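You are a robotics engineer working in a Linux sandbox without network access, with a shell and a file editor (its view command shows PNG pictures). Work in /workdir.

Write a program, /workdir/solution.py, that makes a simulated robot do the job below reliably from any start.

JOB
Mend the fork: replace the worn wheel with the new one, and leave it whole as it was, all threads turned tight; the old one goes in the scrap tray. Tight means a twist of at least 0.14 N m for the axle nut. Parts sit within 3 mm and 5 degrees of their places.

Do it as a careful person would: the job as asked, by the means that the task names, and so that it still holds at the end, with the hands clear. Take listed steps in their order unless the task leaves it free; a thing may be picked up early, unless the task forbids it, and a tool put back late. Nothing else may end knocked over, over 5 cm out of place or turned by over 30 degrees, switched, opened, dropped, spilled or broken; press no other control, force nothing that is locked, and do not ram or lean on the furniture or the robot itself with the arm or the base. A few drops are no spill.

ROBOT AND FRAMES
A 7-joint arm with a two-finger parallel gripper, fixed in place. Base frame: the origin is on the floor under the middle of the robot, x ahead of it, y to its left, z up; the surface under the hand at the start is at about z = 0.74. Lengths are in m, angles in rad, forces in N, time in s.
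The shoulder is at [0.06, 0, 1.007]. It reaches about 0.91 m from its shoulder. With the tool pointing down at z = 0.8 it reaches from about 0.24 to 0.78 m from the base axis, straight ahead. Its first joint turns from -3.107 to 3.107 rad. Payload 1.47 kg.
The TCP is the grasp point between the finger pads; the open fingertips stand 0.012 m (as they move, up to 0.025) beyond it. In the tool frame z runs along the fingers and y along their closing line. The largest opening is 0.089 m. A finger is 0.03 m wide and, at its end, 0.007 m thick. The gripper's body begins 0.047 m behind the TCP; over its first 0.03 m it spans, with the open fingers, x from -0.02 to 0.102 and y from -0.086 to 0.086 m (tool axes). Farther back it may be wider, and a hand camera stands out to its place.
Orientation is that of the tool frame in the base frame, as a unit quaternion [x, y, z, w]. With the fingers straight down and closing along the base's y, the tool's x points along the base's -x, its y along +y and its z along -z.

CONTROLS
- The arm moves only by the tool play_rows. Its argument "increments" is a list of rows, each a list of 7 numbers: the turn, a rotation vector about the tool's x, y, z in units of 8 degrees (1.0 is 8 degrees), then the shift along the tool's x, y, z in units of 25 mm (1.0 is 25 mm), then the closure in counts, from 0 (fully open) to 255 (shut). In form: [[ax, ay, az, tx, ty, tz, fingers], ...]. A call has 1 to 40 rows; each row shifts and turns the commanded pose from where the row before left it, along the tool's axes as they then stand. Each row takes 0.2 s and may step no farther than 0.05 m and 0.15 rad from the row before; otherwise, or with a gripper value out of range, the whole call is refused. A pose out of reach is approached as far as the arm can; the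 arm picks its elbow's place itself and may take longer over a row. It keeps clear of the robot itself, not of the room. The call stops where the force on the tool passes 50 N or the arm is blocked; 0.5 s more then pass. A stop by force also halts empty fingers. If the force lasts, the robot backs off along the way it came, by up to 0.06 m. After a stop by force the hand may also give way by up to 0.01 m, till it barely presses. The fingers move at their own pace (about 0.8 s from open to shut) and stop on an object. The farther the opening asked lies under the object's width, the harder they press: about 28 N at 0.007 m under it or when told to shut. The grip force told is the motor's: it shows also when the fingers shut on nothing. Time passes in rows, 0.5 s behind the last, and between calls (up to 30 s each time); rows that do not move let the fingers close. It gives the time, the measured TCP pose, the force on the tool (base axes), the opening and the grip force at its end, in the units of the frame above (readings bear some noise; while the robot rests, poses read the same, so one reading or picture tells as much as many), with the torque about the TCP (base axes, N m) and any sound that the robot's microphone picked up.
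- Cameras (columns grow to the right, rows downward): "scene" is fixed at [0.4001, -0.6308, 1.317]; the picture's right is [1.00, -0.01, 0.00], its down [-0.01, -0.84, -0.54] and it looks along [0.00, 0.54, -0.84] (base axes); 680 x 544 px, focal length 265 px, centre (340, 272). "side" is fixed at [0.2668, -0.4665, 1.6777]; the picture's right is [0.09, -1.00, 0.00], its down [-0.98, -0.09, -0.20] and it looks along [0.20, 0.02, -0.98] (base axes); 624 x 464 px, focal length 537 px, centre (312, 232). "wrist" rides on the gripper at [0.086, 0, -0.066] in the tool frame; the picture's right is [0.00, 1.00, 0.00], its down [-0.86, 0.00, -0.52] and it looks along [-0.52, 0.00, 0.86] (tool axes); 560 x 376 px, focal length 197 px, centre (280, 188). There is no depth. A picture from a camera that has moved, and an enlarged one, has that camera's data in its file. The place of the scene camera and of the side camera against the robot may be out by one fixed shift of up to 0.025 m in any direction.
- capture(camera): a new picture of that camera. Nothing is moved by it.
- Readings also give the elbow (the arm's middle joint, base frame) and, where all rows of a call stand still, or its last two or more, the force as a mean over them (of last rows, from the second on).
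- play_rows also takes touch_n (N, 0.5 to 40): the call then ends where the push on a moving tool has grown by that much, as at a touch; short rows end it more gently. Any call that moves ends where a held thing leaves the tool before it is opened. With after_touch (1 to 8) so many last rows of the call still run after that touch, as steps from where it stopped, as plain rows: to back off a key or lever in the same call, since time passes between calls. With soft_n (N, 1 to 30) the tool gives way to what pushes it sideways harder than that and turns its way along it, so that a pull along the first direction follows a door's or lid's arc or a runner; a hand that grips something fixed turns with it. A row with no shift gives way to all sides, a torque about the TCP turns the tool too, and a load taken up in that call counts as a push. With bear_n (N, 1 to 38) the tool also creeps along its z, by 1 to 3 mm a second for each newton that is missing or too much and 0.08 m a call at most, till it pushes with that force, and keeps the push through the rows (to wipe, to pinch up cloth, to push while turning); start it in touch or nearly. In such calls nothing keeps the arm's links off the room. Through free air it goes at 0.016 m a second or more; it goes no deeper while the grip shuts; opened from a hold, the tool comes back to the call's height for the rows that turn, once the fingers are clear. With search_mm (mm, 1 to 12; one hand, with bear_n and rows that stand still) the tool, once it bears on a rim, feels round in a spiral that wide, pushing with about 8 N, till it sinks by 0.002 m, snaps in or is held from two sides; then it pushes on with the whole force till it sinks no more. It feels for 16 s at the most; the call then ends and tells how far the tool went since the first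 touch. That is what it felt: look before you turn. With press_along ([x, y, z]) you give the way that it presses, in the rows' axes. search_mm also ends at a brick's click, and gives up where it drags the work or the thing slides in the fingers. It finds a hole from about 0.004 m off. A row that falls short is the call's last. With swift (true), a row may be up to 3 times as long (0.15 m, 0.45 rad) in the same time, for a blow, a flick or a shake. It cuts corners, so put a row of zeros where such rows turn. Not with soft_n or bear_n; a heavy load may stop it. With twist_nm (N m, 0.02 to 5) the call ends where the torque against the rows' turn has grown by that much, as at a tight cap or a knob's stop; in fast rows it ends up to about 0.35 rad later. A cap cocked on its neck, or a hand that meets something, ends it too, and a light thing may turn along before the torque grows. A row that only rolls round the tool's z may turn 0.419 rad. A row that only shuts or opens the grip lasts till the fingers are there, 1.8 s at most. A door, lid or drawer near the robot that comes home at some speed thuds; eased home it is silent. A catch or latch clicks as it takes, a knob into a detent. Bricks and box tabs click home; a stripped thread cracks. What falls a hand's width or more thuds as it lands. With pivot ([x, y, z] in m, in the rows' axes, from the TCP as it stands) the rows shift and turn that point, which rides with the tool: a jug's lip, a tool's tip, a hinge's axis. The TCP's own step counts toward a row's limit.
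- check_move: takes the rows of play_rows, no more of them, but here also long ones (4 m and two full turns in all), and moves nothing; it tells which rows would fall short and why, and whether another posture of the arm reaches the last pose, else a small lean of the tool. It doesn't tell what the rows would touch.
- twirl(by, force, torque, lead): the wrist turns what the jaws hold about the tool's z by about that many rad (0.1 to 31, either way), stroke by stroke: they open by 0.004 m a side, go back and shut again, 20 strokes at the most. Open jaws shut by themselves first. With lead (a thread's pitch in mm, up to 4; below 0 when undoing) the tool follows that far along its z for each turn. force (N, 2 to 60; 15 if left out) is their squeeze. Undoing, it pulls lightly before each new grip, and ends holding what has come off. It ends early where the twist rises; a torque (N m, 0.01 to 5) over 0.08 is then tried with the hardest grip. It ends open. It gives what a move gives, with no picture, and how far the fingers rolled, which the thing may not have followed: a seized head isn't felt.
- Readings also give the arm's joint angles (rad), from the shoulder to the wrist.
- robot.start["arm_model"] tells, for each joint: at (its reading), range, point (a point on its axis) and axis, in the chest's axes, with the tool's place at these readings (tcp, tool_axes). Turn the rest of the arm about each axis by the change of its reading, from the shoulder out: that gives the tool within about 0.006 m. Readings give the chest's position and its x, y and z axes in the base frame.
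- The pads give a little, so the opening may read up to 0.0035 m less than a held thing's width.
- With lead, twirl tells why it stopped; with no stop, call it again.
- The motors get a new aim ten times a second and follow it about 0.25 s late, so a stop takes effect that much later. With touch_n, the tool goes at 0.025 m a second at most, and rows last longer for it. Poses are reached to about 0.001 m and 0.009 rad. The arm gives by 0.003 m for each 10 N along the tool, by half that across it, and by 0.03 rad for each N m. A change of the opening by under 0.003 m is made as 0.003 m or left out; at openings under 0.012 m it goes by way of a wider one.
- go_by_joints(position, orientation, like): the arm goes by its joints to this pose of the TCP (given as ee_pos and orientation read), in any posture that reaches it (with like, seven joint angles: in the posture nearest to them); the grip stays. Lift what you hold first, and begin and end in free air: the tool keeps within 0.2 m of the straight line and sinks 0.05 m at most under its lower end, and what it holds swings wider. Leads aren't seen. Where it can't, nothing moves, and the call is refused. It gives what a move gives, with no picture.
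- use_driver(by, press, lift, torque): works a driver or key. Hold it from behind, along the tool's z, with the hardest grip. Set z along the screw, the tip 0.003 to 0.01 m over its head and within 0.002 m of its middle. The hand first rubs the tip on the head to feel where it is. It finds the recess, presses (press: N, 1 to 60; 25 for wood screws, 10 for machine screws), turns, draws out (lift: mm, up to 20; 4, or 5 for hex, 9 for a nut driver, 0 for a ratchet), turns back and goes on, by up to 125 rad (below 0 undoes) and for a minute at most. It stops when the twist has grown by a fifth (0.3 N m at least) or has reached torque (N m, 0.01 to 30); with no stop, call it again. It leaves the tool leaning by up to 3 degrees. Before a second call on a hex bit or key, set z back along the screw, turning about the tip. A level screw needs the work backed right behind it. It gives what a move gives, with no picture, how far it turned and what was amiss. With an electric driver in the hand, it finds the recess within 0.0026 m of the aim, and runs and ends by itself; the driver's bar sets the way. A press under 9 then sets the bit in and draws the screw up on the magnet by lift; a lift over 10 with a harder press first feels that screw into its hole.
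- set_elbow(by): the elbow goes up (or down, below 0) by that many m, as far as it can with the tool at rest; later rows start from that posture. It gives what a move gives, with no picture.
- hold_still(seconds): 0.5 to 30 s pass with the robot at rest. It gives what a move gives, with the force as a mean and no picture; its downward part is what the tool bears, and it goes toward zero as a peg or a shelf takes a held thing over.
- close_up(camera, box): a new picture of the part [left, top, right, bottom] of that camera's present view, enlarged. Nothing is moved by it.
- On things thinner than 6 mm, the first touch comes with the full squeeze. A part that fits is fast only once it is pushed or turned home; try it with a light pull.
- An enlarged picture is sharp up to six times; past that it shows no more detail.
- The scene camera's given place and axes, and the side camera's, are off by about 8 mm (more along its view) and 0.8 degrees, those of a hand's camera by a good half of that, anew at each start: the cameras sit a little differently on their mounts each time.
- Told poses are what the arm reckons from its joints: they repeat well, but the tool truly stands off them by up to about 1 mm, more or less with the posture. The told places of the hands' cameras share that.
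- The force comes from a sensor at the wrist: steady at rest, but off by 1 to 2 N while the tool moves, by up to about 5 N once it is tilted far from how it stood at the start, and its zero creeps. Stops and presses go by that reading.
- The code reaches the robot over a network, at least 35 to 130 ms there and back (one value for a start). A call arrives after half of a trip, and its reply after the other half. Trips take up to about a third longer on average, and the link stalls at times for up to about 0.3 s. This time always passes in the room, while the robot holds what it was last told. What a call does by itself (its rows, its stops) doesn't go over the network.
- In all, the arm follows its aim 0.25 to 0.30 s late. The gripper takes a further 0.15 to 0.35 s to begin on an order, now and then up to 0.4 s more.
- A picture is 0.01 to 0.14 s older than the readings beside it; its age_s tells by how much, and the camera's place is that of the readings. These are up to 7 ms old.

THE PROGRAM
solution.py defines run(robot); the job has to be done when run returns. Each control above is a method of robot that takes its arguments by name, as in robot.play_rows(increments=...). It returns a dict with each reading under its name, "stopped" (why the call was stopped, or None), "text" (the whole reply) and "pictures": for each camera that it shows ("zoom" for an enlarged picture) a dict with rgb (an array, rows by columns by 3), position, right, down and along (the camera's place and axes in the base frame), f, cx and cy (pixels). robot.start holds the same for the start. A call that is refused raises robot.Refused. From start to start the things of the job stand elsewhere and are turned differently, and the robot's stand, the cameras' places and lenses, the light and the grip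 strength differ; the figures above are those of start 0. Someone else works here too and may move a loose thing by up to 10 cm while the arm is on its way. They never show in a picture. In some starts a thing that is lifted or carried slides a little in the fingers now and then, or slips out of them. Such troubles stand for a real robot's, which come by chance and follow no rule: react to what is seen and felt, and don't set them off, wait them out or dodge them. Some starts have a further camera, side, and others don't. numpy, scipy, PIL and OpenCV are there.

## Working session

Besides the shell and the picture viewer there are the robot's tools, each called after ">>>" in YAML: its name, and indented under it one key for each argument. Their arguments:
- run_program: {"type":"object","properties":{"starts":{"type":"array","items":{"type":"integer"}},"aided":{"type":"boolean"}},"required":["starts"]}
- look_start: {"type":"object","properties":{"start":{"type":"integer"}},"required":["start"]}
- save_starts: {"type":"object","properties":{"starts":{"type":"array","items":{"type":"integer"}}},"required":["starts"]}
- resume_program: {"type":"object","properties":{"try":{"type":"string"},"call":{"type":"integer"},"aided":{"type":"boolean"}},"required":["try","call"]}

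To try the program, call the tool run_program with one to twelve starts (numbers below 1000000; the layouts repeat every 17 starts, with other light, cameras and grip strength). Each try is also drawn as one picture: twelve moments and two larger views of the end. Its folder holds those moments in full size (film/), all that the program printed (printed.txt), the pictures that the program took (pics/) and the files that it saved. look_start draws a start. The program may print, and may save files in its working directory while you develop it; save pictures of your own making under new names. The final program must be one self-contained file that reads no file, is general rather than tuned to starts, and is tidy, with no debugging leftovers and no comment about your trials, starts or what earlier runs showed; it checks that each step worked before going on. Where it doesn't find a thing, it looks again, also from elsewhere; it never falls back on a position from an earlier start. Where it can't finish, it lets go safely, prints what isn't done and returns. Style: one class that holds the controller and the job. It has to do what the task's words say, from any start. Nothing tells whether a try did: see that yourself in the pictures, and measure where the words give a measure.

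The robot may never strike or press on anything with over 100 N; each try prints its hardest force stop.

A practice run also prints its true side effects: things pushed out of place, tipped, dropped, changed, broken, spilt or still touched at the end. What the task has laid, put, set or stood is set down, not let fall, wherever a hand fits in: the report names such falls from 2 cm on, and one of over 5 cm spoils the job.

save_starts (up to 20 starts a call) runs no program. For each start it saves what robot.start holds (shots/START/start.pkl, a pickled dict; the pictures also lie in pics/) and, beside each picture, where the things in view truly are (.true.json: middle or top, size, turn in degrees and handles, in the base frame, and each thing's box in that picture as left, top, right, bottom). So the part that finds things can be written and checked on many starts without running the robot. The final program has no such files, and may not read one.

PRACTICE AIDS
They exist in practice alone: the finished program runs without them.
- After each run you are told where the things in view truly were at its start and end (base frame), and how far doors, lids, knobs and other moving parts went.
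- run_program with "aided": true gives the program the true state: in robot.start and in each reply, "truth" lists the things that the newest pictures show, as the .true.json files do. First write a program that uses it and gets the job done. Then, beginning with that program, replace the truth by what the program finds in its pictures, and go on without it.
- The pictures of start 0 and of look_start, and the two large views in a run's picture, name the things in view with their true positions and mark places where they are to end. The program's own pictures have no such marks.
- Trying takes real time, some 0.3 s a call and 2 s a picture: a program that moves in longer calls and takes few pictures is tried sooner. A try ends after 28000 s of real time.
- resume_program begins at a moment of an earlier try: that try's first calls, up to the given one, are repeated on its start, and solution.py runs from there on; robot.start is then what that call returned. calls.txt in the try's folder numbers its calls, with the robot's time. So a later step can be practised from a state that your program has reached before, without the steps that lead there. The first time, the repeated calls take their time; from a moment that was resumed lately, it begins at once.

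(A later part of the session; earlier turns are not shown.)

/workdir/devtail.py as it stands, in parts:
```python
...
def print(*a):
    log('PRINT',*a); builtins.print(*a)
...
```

>>> run_program:
  starts: [412,409,411,407,302,306,308,106078]
  aided: true

```text
start 412: the program ran to its end; ended at 592 s after 169 calls; force stops 0; side effects: none; picture: runs/049_start412/film.png
truly, at the start (base frame, m): new wheel middle [0.105, 0.603, 0.757], turned 10.0 degrees; red fork leg middle [0.242, 0.52, 0.812], turned 0.0 degrees; axle nut middle [0.22, 0.52, 0.824], turned 0.0 degrees; worn wheel middle [0.22, 0.52, 0.789], turned 0.0 degrees; scrap tray top [0.397, 0.478, 0.744], turned -5.0 degrees; scrap tray middle [0.397, 0.478, 0.754], turned -5.0 degrees; shaft nut middle [-0.135, 0.41, 0.747], turned 0.0 degrees
truly, at the end (base frame, m): new wheel middle [0.22, 0.52, 0.789], turned 5.0 degrees; red fork leg middle [0.243, 0.52, 0.812], turned 0.0 degrees; axle nut middle [0.22, 0.52, 0.824], turned -3.0 degrees; worn wheel middle [0.396, 0.478, 0.761], turned 145.0 degrees; scrap tray top [0.397, 0.478, 0.744], turned -5.0 degrees; scrap tray middle [0.397, 0.478, 0.754], turned -5.0 degrees; fork leaflet middle [0.344, 0.788, 0.873], turned -8.0 degrees
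Done: the new wheel is fitted, the nut is home and tight, and the worn wheel lies in the tray.

start 409: the program ran to its end; ended at 618 s after 185 calls; force stops 0; side effects: none; picture: runs/049_start409/film.png
truly, at the start (base frame, m): new wheel middle [0.366, -0.179, 0.757], turned 135.0 degrees; red fork leg middle [0.47, -0.392, 0.812], turned -90.0 degrees; axle nut middle [0.47, -0.37, 0.824], turned -90.0 degrees; worn wheel middle [0.47, -0.37, 0.789], turned -90.0 degrees; scrap tray top [0.336, -0.537, 0.744], turned -101.0 degrees; scrap tray middle [0.336, -0.537, 0.754], turned -101.0 degrees
truly, at the end (base frame, m): new wheel middle [0.47, -0.369, 0.789], turned -152.0 degrees; red fork leg middle [0.47, -0.392, 0.812], turned -90.0 degrees; axle nut middle [0.47, -0.37, 0.824], turned -96.0 degrees; worn wheel middle [0.335, -0.537, 0.761], turned -131.0 degrees; scrap tray top [0.335, -0.537, 0.744], turned -101.0 degrees; scrap tray middle [0.335, -0.537, 0.754], turned -101.0 degrees
Done: the new wheel is fitted, the nut is home and tight, and the worn wheel lies in the tray.

start 411: the program ran to its end; ended at 584 s after 169 calls; force stops 0; side effects: none; picture: runs/049_start411/film.png
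truly, at the start (base frame, m): new wheel middle [0.198, 0.596, 0.757], turned -54.0 degrees; red fork leg middle [0.342, 0.52, 0.812], turned 0.0 degrees; axle nut middle [0.32, 0.52, 0.824], turned 0.0 degrees; worn wheel middle [0.32, 0.52, 0.789], turned 0.0 degrees; scrap tray top [0.548, 0.499, 0.744], turned -18.0 degrees; shaft nut middle [-0.035, 0.41, 0.747], turned 0.0 degrees; orange star wheel middle [-0.105, 0.545, 0.747], turned 92.0 degrees
truly, at the end (base frame, m): new wheel middle [0.32, 0.52, 0.789], turned -55.0 degrees; red fork leg middle [0.342, 0.52, 0.812], turned 0.0 degrees; axle nut middle [0.32, 0.52, 0.824], turned -14.0 degrees; worn wheel middle [0.549, 0.498, 0.761], turned 13.0 degrees; scrap tray top [0.548, 0.499, 0.744], turned -18.0 degrees; scrap tray middle [0.548, 0.499, 0.754], turned -18.0 degrees; fork leaflet middle [0.382, 0.839, 0.873], turned 3.0 degrees
Done: the new wheel is fitted, the nut is home and tight, and the worn wheel lies in the tray.

start 407: the program ran to its end; ended at 584 s after 173 calls; force stops 0; side effects: none; picture: runs/049_start407/film.png
truly, at the start (base frame, m): new wheel middle [0.498, -0.221, 0.757], turned -77.0 degrees; red fork leg middle [0.47, -0.392, 0.812], turned -90.0 degrees; axle nut middle [0.47, -0.37, 0.824], turned -90.0 degrees; worn wheel middle [0.47, -0.37, 0.789], turned -90.0 degrees; scrap tray top [0.334, -0.513, 0.744], turned -62.0 degrees; scrap tray middle [0.334, -0.513, 0.754], turned -62.0 degrees
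truly, at the end (base frame, m): new wheel middle [0.47, -0.37, 0.789], turned 9.0 degrees; red fork leg middle [0.471, -0.392, 0.812], turned -90.0 degrees; axle nut middle [0.47, -0.37, 0.824], turned -108.0 degrees; worn wheel middle [0.333, -0.514, 0.761], turned -92.0 degrees; scrap tray top [0.334, -0.513, 0.744], turned -62.0 degrees; scrap tray middle [0.334, -0.513, 0.754], turned -62.0 degrees; fork leaflet middle [0.727, -0.444, 0.873], turned -108.0 degrees
Done: the new wheel is fitted, the nut is home and tight, and the worn wheel lies in the tray.

start 302: the program ran to its end; ended at 595 s after 183 calls; force stops 0; side effects: none; picture: runs/049_start302/film.png
truly, at the start (base frame, m): new wheel middle [0.551, 0.223, 0.757], turned 42.0 degrees; red fork leg middle [0.716, 0.161, 0.812], turned -45.0 degrees; axle nut middle [0.7, 0.177, 0.824], turned -45.0 degrees; worn wheel middle [0.7, 0.177, 0.789], turned -45.0 degrees; scrap tray top [0.742, -0.041, 0.744], turned -59.0 degrees; shaft nut middle [0.371, 0.35, 0.747], turned -45.0 degrees; roller bearing middle [0.435, 0.407, 0.744], turned 116.0 degrees; belt pulley middle [0.325, 0.417, 0.748], turned -45.0 degrees; orange star wheel middle [0.417, 0.495, 0.747], turned 47.0 degrees; roller shaft middle [0.304, 0.559, 0.83], turned -45.0 degrees
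truly, at the end (base frame, m): new wheel middle [0.7, 0.177, 0.789], turned 128.0 degrees; red fork leg middle [0.716, 0.162, 0.812], turned -45.0 degrees; axle nut middle [0.7, 0.177, 0.824], turned -52.0 degrees; worn wheel middle [0.742, -0.042, 0.761], turned -30.0 degrees; scrap tray top [0.742, -0.041, 0.744], turned -59.0 degrees; scrap tray middle [0.742, -0.041, 0.754], turned -59.0 degrees
Done: the new wheel is fitted, the nut is home and tight, and the worn wheel lies in the tray.

start 306: the program ran to its end; ended at 629 s after 190 calls; force stops 0; side effects: none; picture: runs/049_start306/film.png
truly, at the start (base frame, m): new wheel middle [0.554, -0.235, 0.757], turned -13.0 degrees; red fork leg middle [0.47, -0.392, 0.812], turned -90.0 degrees; axle nut middle [0.47, -0.37, 0.824], turned -90.0 degrees; worn wheel middle [0.47, -0.37, 0.789], turned -90.0 degrees; scrap tray top [0.435, -0.581, 0.744], turned -68.0 degrees
truly, at the end (base frame, m): new wheel middle [0.47, -0.37, 0.789], turned -12.0 degrees; red fork leg middle [0.47, -0.392, 0.812], turned -90.0 degrees; axle nut middle [0.47, -0.37, 0.824], turned -67.0 degrees; worn wheel middle [0.436, -0.581, 0.761], turned -97.0 degrees; scrap tray top [0.436, -0.581, 0.744], turned -68.0 degrees; scrap tray middle [0.436, -0.581, 0.754], turned -68.0 degrees; fork leaflet middle [0.803, -0.428, 0.873], turned -85.0 degrees
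Trying again: the axle nut slipped out of the fingers.
Done: the new wheel is fitted, the nut is home and tight, and the worn wheel lies in the tray.

start 308: the program ran to its end; ended at 652 s after 224 calls; force stops 0; side effects: none; picture: runs/049_start308/film.png
truly, at the start (base frame, m): new wheel middle [0.267, 0.523, 0.757], turned 92.0 degrees; red fork leg middle [0.397, 0.409, 0.812], turned -45.0 degrees; axle nut middle [0.382, 0.424, 0.824], turned -45.0 degrees; worn wheel middle [0.382, 0.424, 0.789], turned -45.0 degrees; scrap tray top [0.49, 0.231, 0.744], turned -48.0 degrees; shaft nut middle [0.053, 0.598, 0.747], turned -45.0 degrees
truly, at the end (base frame, m): new wheel middle [0.382, 0.424, 0.789], turned 98.0 degrees; red fork leg middle [0.398, 0.409, 0.812], turned -45.0 degrees; axle nut middle [0.382, 0.424, 0.824], turned -111.0 degrees; worn wheel middle [0.491, 0.23, 0.761], turned -18.0 degrees; scrap tray top [0.49, 0.231, 0.744], turned -48.0 degrees; scrap tray middle [0.49, 0.231, 0.754], turned -48.0 degrees; fork leaflet middle [0.581, 0.513, 0.873], turned -46.0 degrees
Trying again: the axle nut slipped out of the fingers.
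Trying again: the new wheel slipped out of the fingers.
Trying again: the new wheel slipped out of the fingers.
Done: the new wheel is fitted, the nut is home and tight, and the worn wheel lies in the tray.

start 106078: the program ran to its end; ended at 712 s after 258 calls; force stops 0; side effects: none; picture: runs/049_start106078/film.png
truly, at the start (base frame, m): new wheel middle [0.385, 0.55, 0.757], turned -145.0 degrees; red fork leg middle [0.47, 0.408, 0.812], turned -90.0 degrees; axle nut middle [0.47, 0.43, 0.824], turned -90.0 degrees; worn wheel middle [0.47, 0.43, 0.789], turned -90.0 degrees; scrap tray top [0.461, 0.241, 0.744], turned -103.0 degrees
truly, at the end (base frame, m): new wheel middle [0.47, 0.43, 0.789], turned -145.0 degrees; red fork leg middle [0.47, 0.408, 0.812], turned -90.0 degrees; axle nut middle [0.47, 0.43, 0.824], turned 144.0 degrees; worn wheel middle [0.462, 0.241, 0.761], turned 104.0 degrees; scrap tray top [0.461, 0.241, 0.744], turned -102.0 degrees; scrap tray middle [0.461, 0.241, 0.754], turned -102.0 degrees; fork leaflet middle [0.709, 0.308, 0.873], turned -104.0 degrees
Trying again: the axle nut slipped out of the fingers.
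Trying again: the axle nut slipped out of the fingers.
Trying again: the axle nut slipped out of the fingers.
Done: the new wheel is fitted, the nut is home and tight, and the worn wheel lies in the tray.
```

```bash
cd /workdir && p=$(ls runs | tail -1 | cut -c1-3) && for d in runs/${p}_*; do echo "# $(basename $d) $(sed -n '/== .* unscrew/,/== .* transfer/p' $d/log.txt | grep -E '^    twirl' | awk '{gsub(/\]/,"",$6); printf "%s@%s ",$3,$6}')"; sed -n '/== .* unscrew/,/== .* transfer fork/p' $d/log.txt | grep -E "stop|inhand|sound" | head -3 | cut -c1-150; grep -E "twist_of_nut|feel_nut" $d/log.txt | awk '{printf "%s=%s ",$1,$3}'; echo; done
```

```text
# 049_start106078 -15.027@0.8485 -12.566@0.8513 -12.566@0.8586 
    stop 25 twirl None it has come off its thread and is still held [0.4707, 0.4297, 0.8586] [0.4, 0.0, -0.2]
    stop 27 play_rows None stopped in row 15: the held thing left the tool; the commanded pose is now the measured one [0.4824, 0.5214, 0.8754] [0.2, 
    sound 27 play_rows heard: thud
feel_nut=0.0066 twist_of_nut=0.2500 feel_nut=0.0000 
# 049_start302 -13.282@0.8473 -12.741@0.8499 -12.566@0.8519 
  inhand 30 q0.94 [-0.2 -0.2 -0.7] t0.3 0.0255 F [0.5, -0.5, -0.7] err [ 1.4 -0.  -0.9] true tilt 0
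  inhand 32 q0.93 [ 0.2  0.2 -0.9] t0.2 0.0255 F [0.4, -0.3, -0.5] err [ 1.1 -0.2 -1.5] true tilt 1
feel_nut=-0.0024 twist_of_nut=0.2600 feel_nut=0.0002 
# 049_start306 -12.933@0.8478 -12.741@0.8499 -12.566@0.8523 
    stop 29 play_rows None stopped in row 1: the held thing left the tool; the commanded pose is now the measured one [0.4693, -0.3633, 0.8746] [0.2, 
  inhand 44 q1.00 [-0.3  0.1 -1.5] t0.2 0.0255 F [-0.5, 0.5, 0.0] err [-1.1  0.2 -0. ] true tilt 0
  inhand 47 q0.97 [-1.1  0.5 -1.1] t0.2 0.0255 F [-0.5, -0.1, -0.5] err [-0.3 -0.4  0.1] true tilt 0
feel_nut=0.0029 twist_of_nut=0.2400 feel_nut=0.0003 
# 049_start308 -13.806@0.847 -13.265@0.851 -12.566@0.8571 
    stop 25 twirl None it has come off its thread and is still held [0.3821, 0.4238, 0.8571] [0.0, -0.2, -0.4]
    stop 27 play_rows None stopped in row 6: the held thing left the tool; the commanded pose is now the measured one [0.3316, 0.4035, 0.8751] [-0.2, 
  inhand 45 q1.00 [ 0.4 -0.5 -7.9] t0.4 0.026 F [0.2, -0.2, 0.7] err [ 0.6 -0.  -0.6] true tilt 26
feel_nut=-0.0081 twist_of_nut=0.3000 feel_nut=0.0000 
# 049_start407 -12.933@0.847 -12.741@0.8506 -12.566@0.8522 
  inhand 30 q0.76 [-0.6 -0.6 -0.9] t1.1 0.026 F [-0.5, -0.2, -0.6] err [-0.2  0.4 -0.6] true tilt 0
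  inhand 32 q0.99 [-0.5 -0.3 -1.2] t1.7 0.026 F [0.0, 0.1, -0.3] err [-0.3  0.6 -1.3] true tilt 0
feel_nut=0.0051 twist_of_nut=0.2500 feel_nut=0.0003 
# 049_start409 -13.09@0.8477 -12.566@0.8495 -12.566@0.8525 
  inhand 30 q0.96 [-0.8 -0.6 -0.6] t0.1 0.0256 F [-0.2, 0.1, -0.3] err [-0.6  0.6 -0. ] true tilt 0
  inhand 32 q1.00 [-0.  -0.3 -1.1] t0.5 0.0256 F [-0.2, 0.1, 0.0] err [ 0.   0.  -0.5] true tilt 0
feel_nut=-0.0038 twist_of_nut=0.2500 feel_nut=-0.0001 
# 049_start411 -13.788@0.8459 -12.566@0.8503 -12.566@0.8572 
    stop 25 twirl None it has come off its thread and is still held [0.3197, 0.5193, 0.8572] [0.1, 0.1, -0.8]
  inhand 28 q0.97 [-0.6 -0.3 -1. ] t0.6 0.0259 F [0.0, 0.4, -0.3] err [ 0.1 -0.2 -0.9] true tilt 1
  inhand 30 q0.95 [-0.1 -0.1 -1. ] t0.9 0.0259 F [0.4, 0.2, -0.6] err [-0.4 -0.5 -1.3] true tilt 1
feel_nut=0.0006 twist_of_nut=0.2500 feel_nut=0.0000 
# 049_start412 -13.456@0.8468 -13.09@0.8509 -12.566@0.8571 
    stop 25 twirl None it has come off its thread and is still held [0.2202, 0.5199, 0.8571] [-0.5, 0.2, -0.5]
  inhand 28 q0.97 [-0.6 -0.1 -0.6] t0.5 0.0255 F [-0.5, 0.1, -0.5] err [ 0.2 -0.1 -0.6] true tilt 0
  inhand 30 q0.94 [-0.1  0.2 -1. ] t0.2 0.0255 F [-0.6, 0.2, -0.2] err [ 0.5 -0.4 -1.5] true tilt 1
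feel_nut=0.0011 twist_of_nut=0.2500 feel_nut=0.0000 
```

```bash
cd /workdir && cp main.py solution.py && cp main.py main_v7.py && python -c "import solution" && grep -nE "truth|log\(|open\(|pickle" solution.py; wc -l solution.py
```

```text
477:    slope = np.hypot(*np.gradient(np.log(light + 0.02)))
1239 solution.py
```

>>> run_program:
  starts: [500,501,502,503,504,505,506,507,508,509,510,511]

```text
start 500: the program ran to its end; ended at 596 s after 169 calls; force stops 0; side effects: none; picture: runs/050_start500/film.png
truly, at the start (base frame, m): new wheel middle [0.37, 0.482, 0.757], turned -19.0 degrees; red fork leg middle [0.52, 0.458, 0.812], turned -90.0 degrees; axle nut middle [0.52, 0.48, 0.824], turned -90.0 degrees; worn wheel middle [0.52, 0.48, 0.789], turned -90.0 degrees; scrap tray top [0.524, 0.275, 0.744], turned -116.0 degrees
truly, at the end (base frame, m): new wheel middle [0.52, 0.48, 0.789], turned -98.0 degrees; red fork leg middle [0.52, 0.458, 0.812], turned -90.0 degrees; axle nut middle [0.52, 0.48, 0.824], turned -96.0 degrees; worn wheel middle [0.523, 0.275, 0.761], turned 94.0 degrees; scrap tray top [0.524, 0.275, 0.744], turned -116.0 degrees; scrap tray middle [0.524, 0.275, 0.754], turned -116.0 degrees; fork leaflet middle [0.783, 0.464, 0.873], turned -91.0 degrees
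Done: the new wheel is fitted, the nut is home and tight, and the worn wheel lies in the tray.

start 501: the program ran to its end; ended at 619 s after 192 calls; force stops 0; side effects: none; picture: runs/050_start501/film.png
truly, at the start (base frame, m): new wheel middle [0.257, 0.345, 0.757], turned 131.0 degrees; red fork leg middle [0.468, 0.338, 0.812], turned -45.0 degrees; axle nut middle [0.453, 0.354, 0.824], turned -45.0 degrees; worn wheel middle [0.453, 0.354, 0.789], turned -45.0 degrees; scrap tray top [0.607, 0.202, 0.744], turned -45.0 degrees; shaft nut middle [0.124, 0.527, 0.747], turned -45.0 degrees; roller bearing middle [0.187, 0.583, 0.744], turned 116.0 degrees; belt pulley middle [0.078, 0.594, 0.748], turned -45.0 degrees; roller shaft middle [0.057, 0.735, 0.83], turned -45.0 degrees; orange star wheel middle [0.17, 0.672, 0.747], turned 47.0 degrees
truly, at the end (base frame, m): new wheel middle [0.452, 0.354, 0.789], turned 65.0 degrees; red fork leg middle [0.468, 0.339, 0.812], turned -45.0 degrees; axle nut middle [0.453, 0.354, 0.824], turned -64.0 degrees; worn wheel middle [0.607, 0.202, 0.761], turned -46.0 degrees; scrap tray top [0.608, 0.203, 0.744], turned -45.0 degrees; scrap tray middle [0.608, 0.203, 0.754], turned -45.0 degrees; fork leaflet middle [0.765, 0.5, 0.873], turned -46.0 degrees
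Done: the new wheel is fitted, the nut is home and tight, and the worn wheel lies in the tray.

start 502: the program ran to its end; ended at 640 s after 206 calls; force stops 0; side effects: none; picture: runs/050_start502/film.png
truly, at the start (base frame, m): new wheel middle [0.361, -0.262, 0.757], turned 125.0 degrees; red fork leg middle [0.47, -0.392, 0.812], turned -90.0 degrees; axle nut middle [0.47, -0.37, 0.824], turned -90.0 degrees; worn wheel middle [0.47, -0.37, 0.789], turned -90.0 degrees; scrap tray top [0.558, -0.556, 0.744], turned -67.0 degrees
truly, at the end (base frame, m): new wheel middle [0.47, -0.369, 0.789], turned 130.0 degrees; red fork leg middle [0.47, -0.392, 0.812], turned -90.0 degrees; axle nut middle [0.47, -0.37, 0.824], turned -97.0 degrees; worn wheel middle [0.559, -0.556, 0.761], turned 142.0 degrees; scrap tray top [0.558, -0.556, 0.744], turned -67.0 degrees; scrap tray middle [0.558, -0.556, 0.754], turned -67.0 degrees; fork leaflet middle [0.805, -0.436, 0.873], turned -91.0 degrees
Trying again: the worn wheel slipped out of the fingers.
Done: the new wheel is fitted, the nut is home and tight, and the worn wheel lies in the tray.

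start 503: the program ran to its end; ended at 633 s after 206 calls; force stops 0; side effects: none; picture: runs/050_start503/film.png
truly, at the start (base frame, m): new wheel middle [0.312, 0.526, 0.757], turned 164.0 degrees; red fork leg middle [0.47, 0.408, 0.812], turned -90.0 degrees; axle nut middle [0.47, 0.43, 0.824], turned -90.0 degrees; worn wheel middle [0.47, 0.43, 0.789], turned -90.0 degrees; scrap tray top [0.409, 0.226, 0.744], turned -103.0 degrees; scrap tray middle [0.409, 0.226, 0.754], turned -103.0 degrees
truly, at the end (base frame, m): new wheel middle [0.47, 0.43, 0.789], turned -128.0 degrees; red fork leg middle [0.47, 0.408, 0.812], turned -90.0 degrees; axle nut middle [0.47, 0.43, 0.824], turned -90.0 degrees; worn wheel middle [0.408, 0.226, 0.761], turned -103.0 degrees; scrap tray top [0.409, 0.226, 0.744], turned -103.0 degrees; scrap tray middle [0.409, 0.226, 0.754], turned -103.0 degrees; fork leaflet middle [0.692, 0.297, 0.873], turned -80.0 degrees
Trying again: the axle nut slipped out of the fingers.
Trying again: the fork leg slipped out of the fingers.
Done: the new wheel is fitted, the nut is home and tight, and the worn wheel lies in the tray.

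start 504: the program ran to its end; ended at 884 s after 425 calls; force stops 0; side effects: none; picture: runs/050_start504/film.png
truly, at the start (base frame, m): new wheel middle [0.159, 0.579, 0.757], turned -13.0 degrees; red fork leg middle [0.327, 0.55, 0.812], turned -45.0 degrees; axle nut middle [0.311, 0.566, 0.824], turned -45.0 degrees; worn wheel middle [0.311, 0.566, 0.789], turned -45.0 degrees; scrap tray top [0.449, 0.386, 0.744], turned -77.0 degrees
truly, at the end (base frame, m): new wheel middle [0.311, 0.565, 0.789], turned 74.0 degrees; red fork leg middle [0.327, 0.55, 0.812], turned -45.0 degrees; axle nut middle [0.311, 0.566, 0.824], turned -82.0 degrees; worn wheel middle [0.45, 0.386, 0.761], turned -46.0 degrees; scrap tray top [0.449, 0.386, 0.744], turned -77.0 degrees; scrap tray middle [0.449, 0.386, 0.754], turned -77.0 degrees; fork leaflet middle [0.552, 0.74, 0.873], turned -60.0 degrees
Trying again: the axle nut slipped out of the fingers.
Trying again: the fork leg slipped out of the fingers.
Done: the new wheel is fitted, the nut is home and tight, and the worn wheel lies in the tray.

start 505: the program ran to its end; ended at 611 s after 173 calls; force stops 0; side effects: none; picture: runs/050_start505/film.png
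truly, at the start (base frame, m): new wheel middle [0.448, -0.337, 0.757], turned 153.0 degrees; red fork leg middle [0.52, -0.492, 0.812], turned -90.0 degrees; axle nut middle [0.52, -0.47, 0.824], turned -90.0 degrees; worn wheel middle [0.52, -0.47, 0.789], turned -90.0 degrees; scrap tray top [0.399, -0.631, 0.744], turned -58.0 degrees; shaft nut middle [0.41, -0.115, 0.747], turned -90.0 degrees; roller bearing middle [0.495, -0.12, 0.744], turned 71.0 degrees; belt pulley middle [0.425, -0.035, 0.748], turned -90.0 degrees; roller shaft middle [0.51, 0.08, 0.83], turned -90.0 degrees; orange star wheel middle [0.545, -0.045, 0.747], turned 2.0 degrees
truly, at the end (base frame, m): new wheel middle [0.521, -0.47, 0.789], turned 71.0 degrees; red fork leg middle [0.52, -0.492, 0.812], turned -90.0 degrees; axle nut middle [0.52, -0.47, 0.824], turned -104.0 degrees; worn wheel middle [0.399, -0.632, 0.761], turned -88.0 degrees; scrap tray top [0.399, -0.631, 0.744], turned -58.0 degrees; scrap tray middle [0.399, -0.631, 0.754], turned -58.0 degrees; fork leaflet middle [0.784, -0.534, 0.873], turned -108.0 degrees
Done: the new wheel is fitted, the nut is home and tight, and the worn wheel lies in the tray.

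start 506: the program ran to its end; ended at 616 s after 183 calls; force stops 0; side effects: none; picture: runs/050_start506/film.png
truly, at the start (base frame, m): new wheel middle [0.551, 0.223, 0.757], turned 42.0 degrees; red fork leg middle [0.716, 0.161, 0.812], turned -45.0 degrees; axle nut middle [0.7, 0.177, 0.824], turned -45.0 degrees; worn wheel middle [0.7, 0.177, 0.789], turned -45.0 degrees; scrap tray top [0.742, -0.041, 0.744], turned -59.0 degrees
truly, at the end (base frame, m): new wheel middle [0.7, 0.177, 0.789], turned -138.0 degrees; red fork leg middle [0.716, 0.162, 0.812], turned -45.0 degrees; axle nut middle [0.7, 0.177, 0.824], turned -59.0 degrees; worn wheel middle [0.742, -0.041, 0.761], turned -29.0 degrees; scrap tray top [0.742, -0.041, 0.744], turned -59.0 degrees; scrap tray middle [0.742, -0.041, 0.754], turned -59.0 degrees
Done: the new wheel is fitted, the nut is home and tight, and the worn wheel lies in the tray.

start 507: the program ran to its end; ended at 624 s after 182 calls; force stops 0; side effects: none; picture: runs/050_start507/film.png
truly, at the start (base frame, m): new wheel middle [0.312, 0.4, 0.757], turned -118.0 degrees; red fork leg middle [0.47, 0.408, 0.812], turned -90.0 degrees; axle nut middle [0.47, 0.43, 0.824], turned -90.0 degrees; worn wheel middle [0.47, 0.43, 0.789], turned -90.0 degrees; scrap tray top [0.504, 0.249, 0.744], turned -73.0 degrees; scrap tray middle [0.504, 0.249, 0.754], turned -73.0 degrees; fork leaflet middle [0.714, 0.357, 0.873], turned -88.0 degrees
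truly, at the end (base frame, m): new wheel middle [0.47, 0.43, 0.789], turned 145.0 degrees; red fork leg middle [0.469, 0.408, 0.812], turned -90.0 degrees; axle nut middle [0.47, 0.43, 0.824], turned 65.0 degrees; worn wheel middle [0.504, 0.25, 0.761], turned 77.0 degrees; scrap tray top [0.504, 0.249, 0.744], turned -73.0 degrees; scrap tray middle [0.504, 0.249, 0.754], turned -73.0 degrees; fork leaflet middle [0.714, 0.357, 0.873], turned -88.0 degrees
Done: the new wheel is fitted, the nut is home and tight, and the worn wheel lies in the tray.

start 508: the program ran to its end; ended at 608 s after 169 calls; force stops 0; side effects: none; picture: runs/050_start508/film.png
truly, at the start (base frame, m): new wheel middle [0.385, 0.55, 0.757], turned -145.0 degrees; red fork leg middle [0.47, 0.408, 0.812], turned -90.0 degrees; axle nut middle [0.47, 0.43, 0.824], turned -90.0 degrees; worn wheel middle [0.47, 0.43, 0.789], turned -90.0 degrees; scrap tray top [0.461, 0.241, 0.744], turned -103.0 degrees; scrap tray middle [0.461, 0.241, 0.754], turned -103.0 degrees
truly, at the end (base frame, m): new wheel middle [0.47, 0.43, 0.789], turned -73.0 degrees; red fork leg middle [0.47, 0.408, 0.812], turned -90.0 degrees; axle nut middle [0.47, 0.43, 0.824], turned -96.0 degrees; worn wheel middle [0.461, 0.242, 0.761], turned 108.0 degrees; scrap tray top [0.461, 0.241, 0.744], turned -103.0 degrees; scrap tray middle [0.461, 0.241, 0.754], turned -103.0 degrees; fork leaflet middle [0.709, 0.308, 0.873], turned -104.0 degrees
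Done: the new wheel is fitted, the nut is home and tight, and the worn wheel lies in the tray.

start 509: the program ran to its end; ended at 643 s after 218 calls; force stops 0; side effects: none; picture: runs/050_start509/film.png
truly, at the start (base frame, m): new wheel middle [0.498, -0.221, 0.757], turned -77.0 degrees; red fork leg middle [0.47, -0.392, 0.812], turned -90.0 degrees; axle nut middle [0.47, -0.37, 0.824], turned -90.0 degrees; worn wheel middle [0.47, -0.37, 0.789], turned -90.0 degrees; scrap tray top [0.334, -0.513, 0.744], turned -62.0 degrees; roller bearing middle [0.445, -0.02, 0.744], turned 71.0 degrees; shaft nut middle [0.36, -0.015, 0.747], turned -90.0 degrees; orange star wheel middle [0.495, 0.055, 0.747], turned 2.0 degrees; belt pulley middle [0.375, 0.065, 0.748], turned -90.0 degrees; roller shaft middle [0.46, 0.18, 0.83], turned -90.0 degrees
truly, at the end (base frame, m): new wheel middle [0.471, -0.37, 0.789], turned 16.0 degrees; red fork leg middle [0.47, -0.392, 0.812], turned -90.0 degrees; axle nut middle [0.47, -0.37, 0.824], turned -98.0 degrees; worn wheel middle [0.333, -0.514, 0.761], turned -92.0 degrees; scrap tray top [0.334, -0.513, 0.744], turned -62.0 degrees; scrap tray middle [0.334, -0.513, 0.754], turned -62.0 degrees; fork leaflet middle [0.727, -0.444, 0.873], turned -108.0 degrees
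Trying again: the axle nut slipped out of the fingers.
Trying again: the fork leg slipped out of the fingers.
Done: the new wheel is fitted, the nut is home and tight, and the worn wheel lies in the tray.

start 510: the program ran to its end; ended at 619 s after 183 calls; force stops 0; side effects: none; picture: runs/050_start510/film.png
truly, at the start (base frame, m): new wheel middle [0.554, -0.234, 0.757], turned -13.0 degrees; red fork leg middle [0.47, -0.392, 0.812], turned -90.0 degrees; axle nut middle [0.47, -0.37, 0.824], turned -90.0 degrees; worn wheel middle [0.47, -0.37, 0.789], turned -90.0 degrees; scrap tray top [0.436, -0.581, 0.744], turned -68.0 degrees; scrap tray middle [0.436, -0.581, 0.754], turned -68.0 degrees
truly, at the end (base frame, m): new wheel middle [0.47, -0.37, 0.789], turned 71.0 degrees; red fork leg middle [0.47, -0.392, 0.812], turned -90.0 degrees; axle nut middle [0.47, -0.37, 0.824], turned -91.0 degrees; worn wheel middle [0.435, -0.581, 0.761], turned -98.0 degrees; scrap tray top [0.436, -0.581, 0.744], turned -68.0 degrees; scrap tray middle [0.436, -0.581, 0.754], turned -68.0 degrees; fork leaflet middle [0.803, -0.428, 0.873], turned -85.0 degrees
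Done: the new wheel is fitted, the nut is home and tight, and the worn wheel lies in the tray.

start 511: the program ran to its end; ended at 616 s after 175 calls; force stops 0; side effects: none; picture: runs/050_start511/film.png
truly, at the start (base frame, m): new wheel middle [0.366, -0.179, 0.757], turned 135.0 degrees; red fork leg middle [0.47, -0.392, 0.812], turned -90.0 degrees; axle nut middle [0.47, -0.37, 0.824], turned -90.0 degrees; worn wheel middle [0.47, -0.37, 0.789], turned -90.0 degrees; scrap tray top [0.336, -0.537, 0.744], turned -101.0 degrees; scrap tray middle [0.336, -0.537, 0.754], turned -101.0 degrees
truly, at the end (base frame, m): new wheel middle [0.47, -0.37, 0.789], turned -81.0 degrees; red fork leg middle [0.47, -0.392, 0.812], turned -91.0 degrees; axle nut middle [0.47, -0.37, 0.824], turned -99.0 degrees; worn wheel middle [0.336, -0.537, 0.761], turned -131.0 degrees; scrap tray top [0.336, -0.537, 0.744], turned -101.0 degrees; scrap tray middle [0.336, -0.537, 0.754], turned -101.0 degrees
Done: the new wheel is fitted, the nut is home and tight, and the worn wheel lies in the tray.
```

```bash
cd /workdir && cmp main.py solution.py && echo same && cat runs/050_start504/printed.txt && ls runs/050_start504 runs/050_start504/film && ls runs/050_start504/pics | grep -c png && ls runs/050_start504/pics | grep png | tr '\n' ' ' | cut -c1-2600; cat mont.py
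```

```text
same
Trying again: the axle nut slipped out of the fingers.
Trying again: the fork leg slipped out of the fingers.
Done: the new wheel is fitted, the nut is home and tight, and the worn wheel lies in the tray.
runs/050_start504:
calls.txt
film
film.png
pics
printed.txt
solution.py

runs/050_start504/film:
00_0s.png
01_22s.png
02_42s.png
03_181s.png
04_270s.png
05_322s.png
06_381s.png
07_461s.png
08_546s.png
09_609s.png
10_772s.png
11_884s.png
213
000_scene.png 000_side.png 000_wrist.png 004_wrist.png 005_zoom.png 009_zoom.png 011_zoom.png 014_zoom.png 017_zoom.png 039_wrist.png 040_zoom.png 041_zoom.png 042_zoom.png 043_zoom.png 044_zoom.png 045_zoom.png 046_zoom.png 047_zoom.png 048_zoom.png 050_wrist.png 051_zoom.png 052_zoom.png 053_zoom.png 055_zoom.png 056_zoom.png 057_zoom.png 059_wrist.png 060_zoom.png 061_zoom.png 062_zoom.png 065_wrist.png 066_zoom.png 067_zoom.png 068_zoom.png 069_zoom.png 070_zoom.png 071_zoom.png 072_zoom.png 075_wrist.png 076_zoom.png 077_zoom.png 078_zoom.png 079_zoom.png 080_zoom.png 081_zoom.png 082_zoom.png 084_wrist.png 085_zoom.png 086_zoom.png 087_zoom.png 091_wrist.png 092_zoom.png 093_zoom.png 094_zoom.png 095_zoom.png 096_zoom.png 097_zoom.png 099_wrist.png 100_zoom.png 101_zoom.png 102_zoom.png 103_zoom.png 104_zoom.png 106_wrist.png 107_zoom.png 108_zoom.png 109_zoom.png 111_wrist.png 113_zoom.png 114_zoom.png 115_zoom.png 116_zoom.png 117_zoom.png 118_zoom.png 120_zoom.png 126_zoom.png 128_zoom.png 134_wrist.png 135_zoom.png 136_zoom.png 137_zoom.png 140_wrist.png 141_zoom.png 142_zoom.png 143_zoom.png 144_zoom.png 145_zoom.png 148_wrist.png 149_zoom.png 150_zoom.png 151_zoom.png 152_zoom.png 153_zoom.png 156_wrist.png 157_zoom.png 158_zoom.png 159_zoom.png 160_zoom.png 161_zoom.png 162_zoom.png 163_zoom.png 167_wrist.png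 168_zoom.png 169_zoom.png 170_zoom.png 171_zoom.png 172_zoom.png 173_zoom.png 175_zoom.png 178_wrist.png 179_zoom.png 180_zoom.png 181_zoom.png 182_zoom.png 183_zoom.png 184_zoom.png 185_zoom.png 189_wrist.png 190_zoom.png 191_zoom.png 192_zoom.png 193_zoom.png 194_zoom.png 195_zoom.png 196_zoom.png 198_wrist.png 199_zoom.png 200_zoom.png 201_zoom.png 202_zoom.png 203_zoom.png 205_wrist.png 206_zoom.png 207_zoom.png 208_zoom.png 210_wrist.png 211_zoom.png 212_zoom.png 213_zoom.png 214_zoom.png 215_zoom.png 216_zoom.png 218_zoom.png 224_zoom.png 227_zoom.png 229_zoom.png 235_zoom.png 237_zoom.png 247_wrist.png 248_zoom.png 249_zoom.png 250_zoom.png 251_zoom.png 256_zoom.png 258_zoom.png 260_zoom.png 264_zoom.png 266_zoom.png 272_zoom.png 277_zoom.png 279_zoom.png 281_zoom.png 284_zoom.png 287_zoom.png 293_zoom.png 298_zoom.png 300_zoom.png 302_zoom.png 306_zoom.png 309_zoom.png 312_zoom.png 313_zoom.png 319_zoom.png 321_zoom.png 323_zoom.png 328_zoom.png 332_zoom.png 333_wrist.png 334_zoom.png 335_zoom.png 341_zoom.png 343_zoom.png 345_zoom.png 348_zoom.png 350_zoom.png 354_zoom.png 357_zoom.png 360_zoom.png 364_zoom.png 368_zoom.png 371_zoom.png 377_zoom.png 379_zoom.png 381_zoom.png 385_wrist.png 386_zoom.png 387_zoom.png 388_zoom.png 
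import sys,cv2,numpy as np
out=sys.argv[1]; cols=int(sys.argv[2]); fs=sys.argv[3:]
ims=[cv2.imread(f) for f in fs]
h=max(i.shape[0] for i in ims); w=max(i.shape[1] for i in ims)
o=np.zeros((h*((len(ims)+cols-1)//cols),w*cols,3),np.uint8)
for k,(i,f) in enumerate(zip(ims,fs)):
    cv2.putText(i,'/'.join(f.split('/')[-2:])[:-4],(4,14),0,0.45,(0,255,0),1)
    o[k//cols*h:k//cols*h+i.shape[0],k%cols*w:k%cols*w+i.shape[1]]=i
cv2.imwrite(out,o)
```

View /workdir/runs/050_start504/film.png

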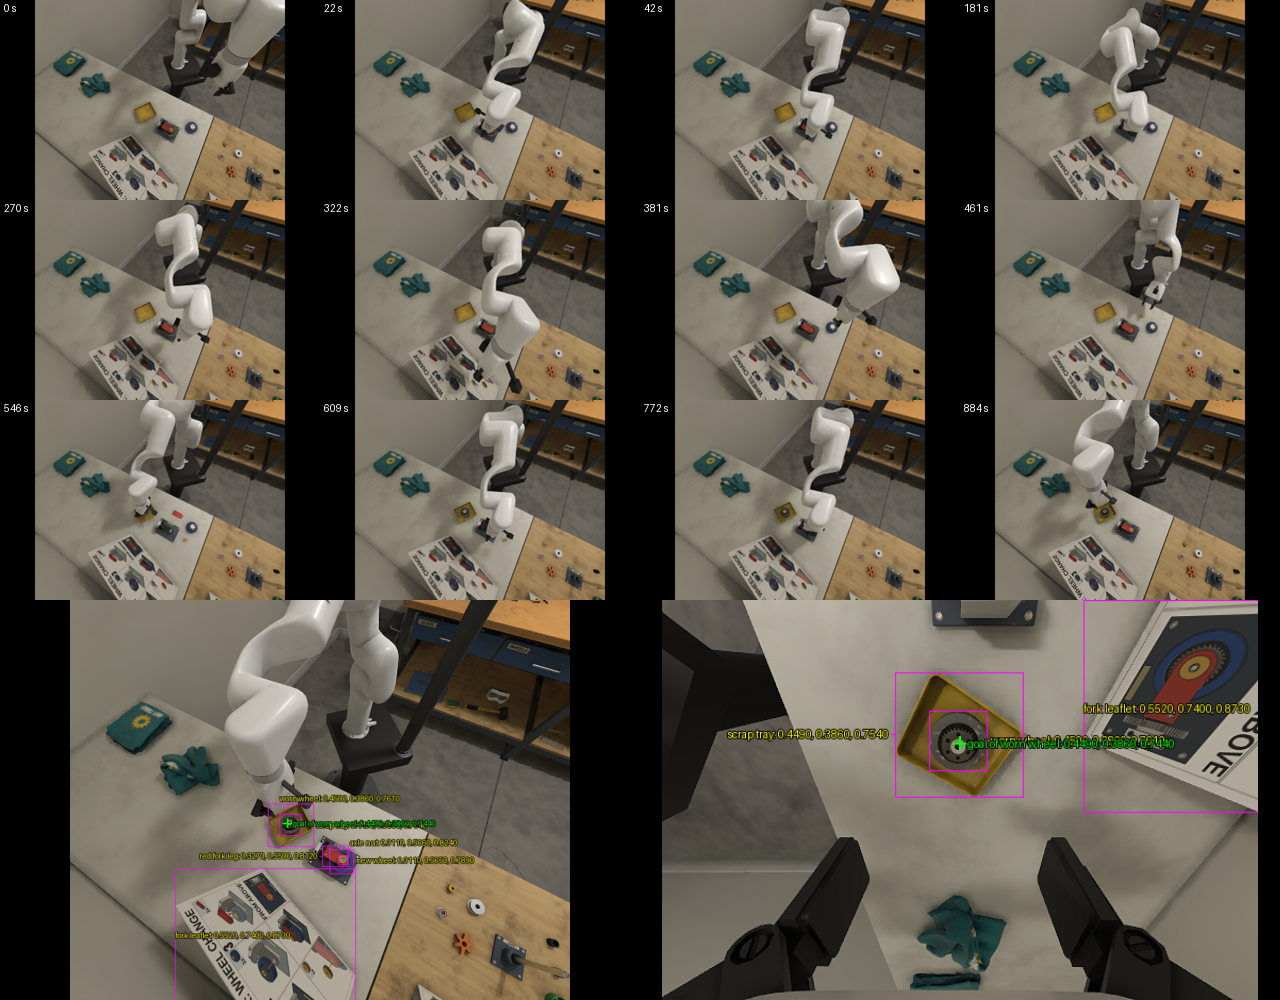

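```bash
cd /workdir && cmp main.py solution.py && echo same && wc -l solution.py && python -c "import ast;ast.parse(open('solution.py').read());print('parses')" && grep -nE "truth|open\(|pickle|print\(|TODO|start [0-9]" solution.py; ls runs | tail -15; cat runs/050_start504/printed.txt | head -50; ls runs/050_start504
```

```text
same
1239 solution.py
parses
974:                print(f'Trying again: {mishap}.')
984:            print(f'For now, {trouble}.')
1233:                print(f'Stopped: {trouble}. Not done: {"; ".join(name for name, _ in steps[number:])}.')
1235:        print('Done: the new wheel is fitted, the nut is home and tight, and the worn wheel lies in the tray.')
049_start409
049_start411
049_start412
050_start500
050_start501
050_start502
050_start503
050_start504
050_start505
050_start506
050_start507
050_start508
050_start509
050_start510
050_start511
Trying again: the axle nut slipped out of the fingers.
Trying again: the fork leg slipped out of the fingers.
Done: the new wheel is fitted, the nut is home and tight, and the worn wheel lies in the tray.
calls.txt
film
film.png
pics
printed.txt
solution.py
```

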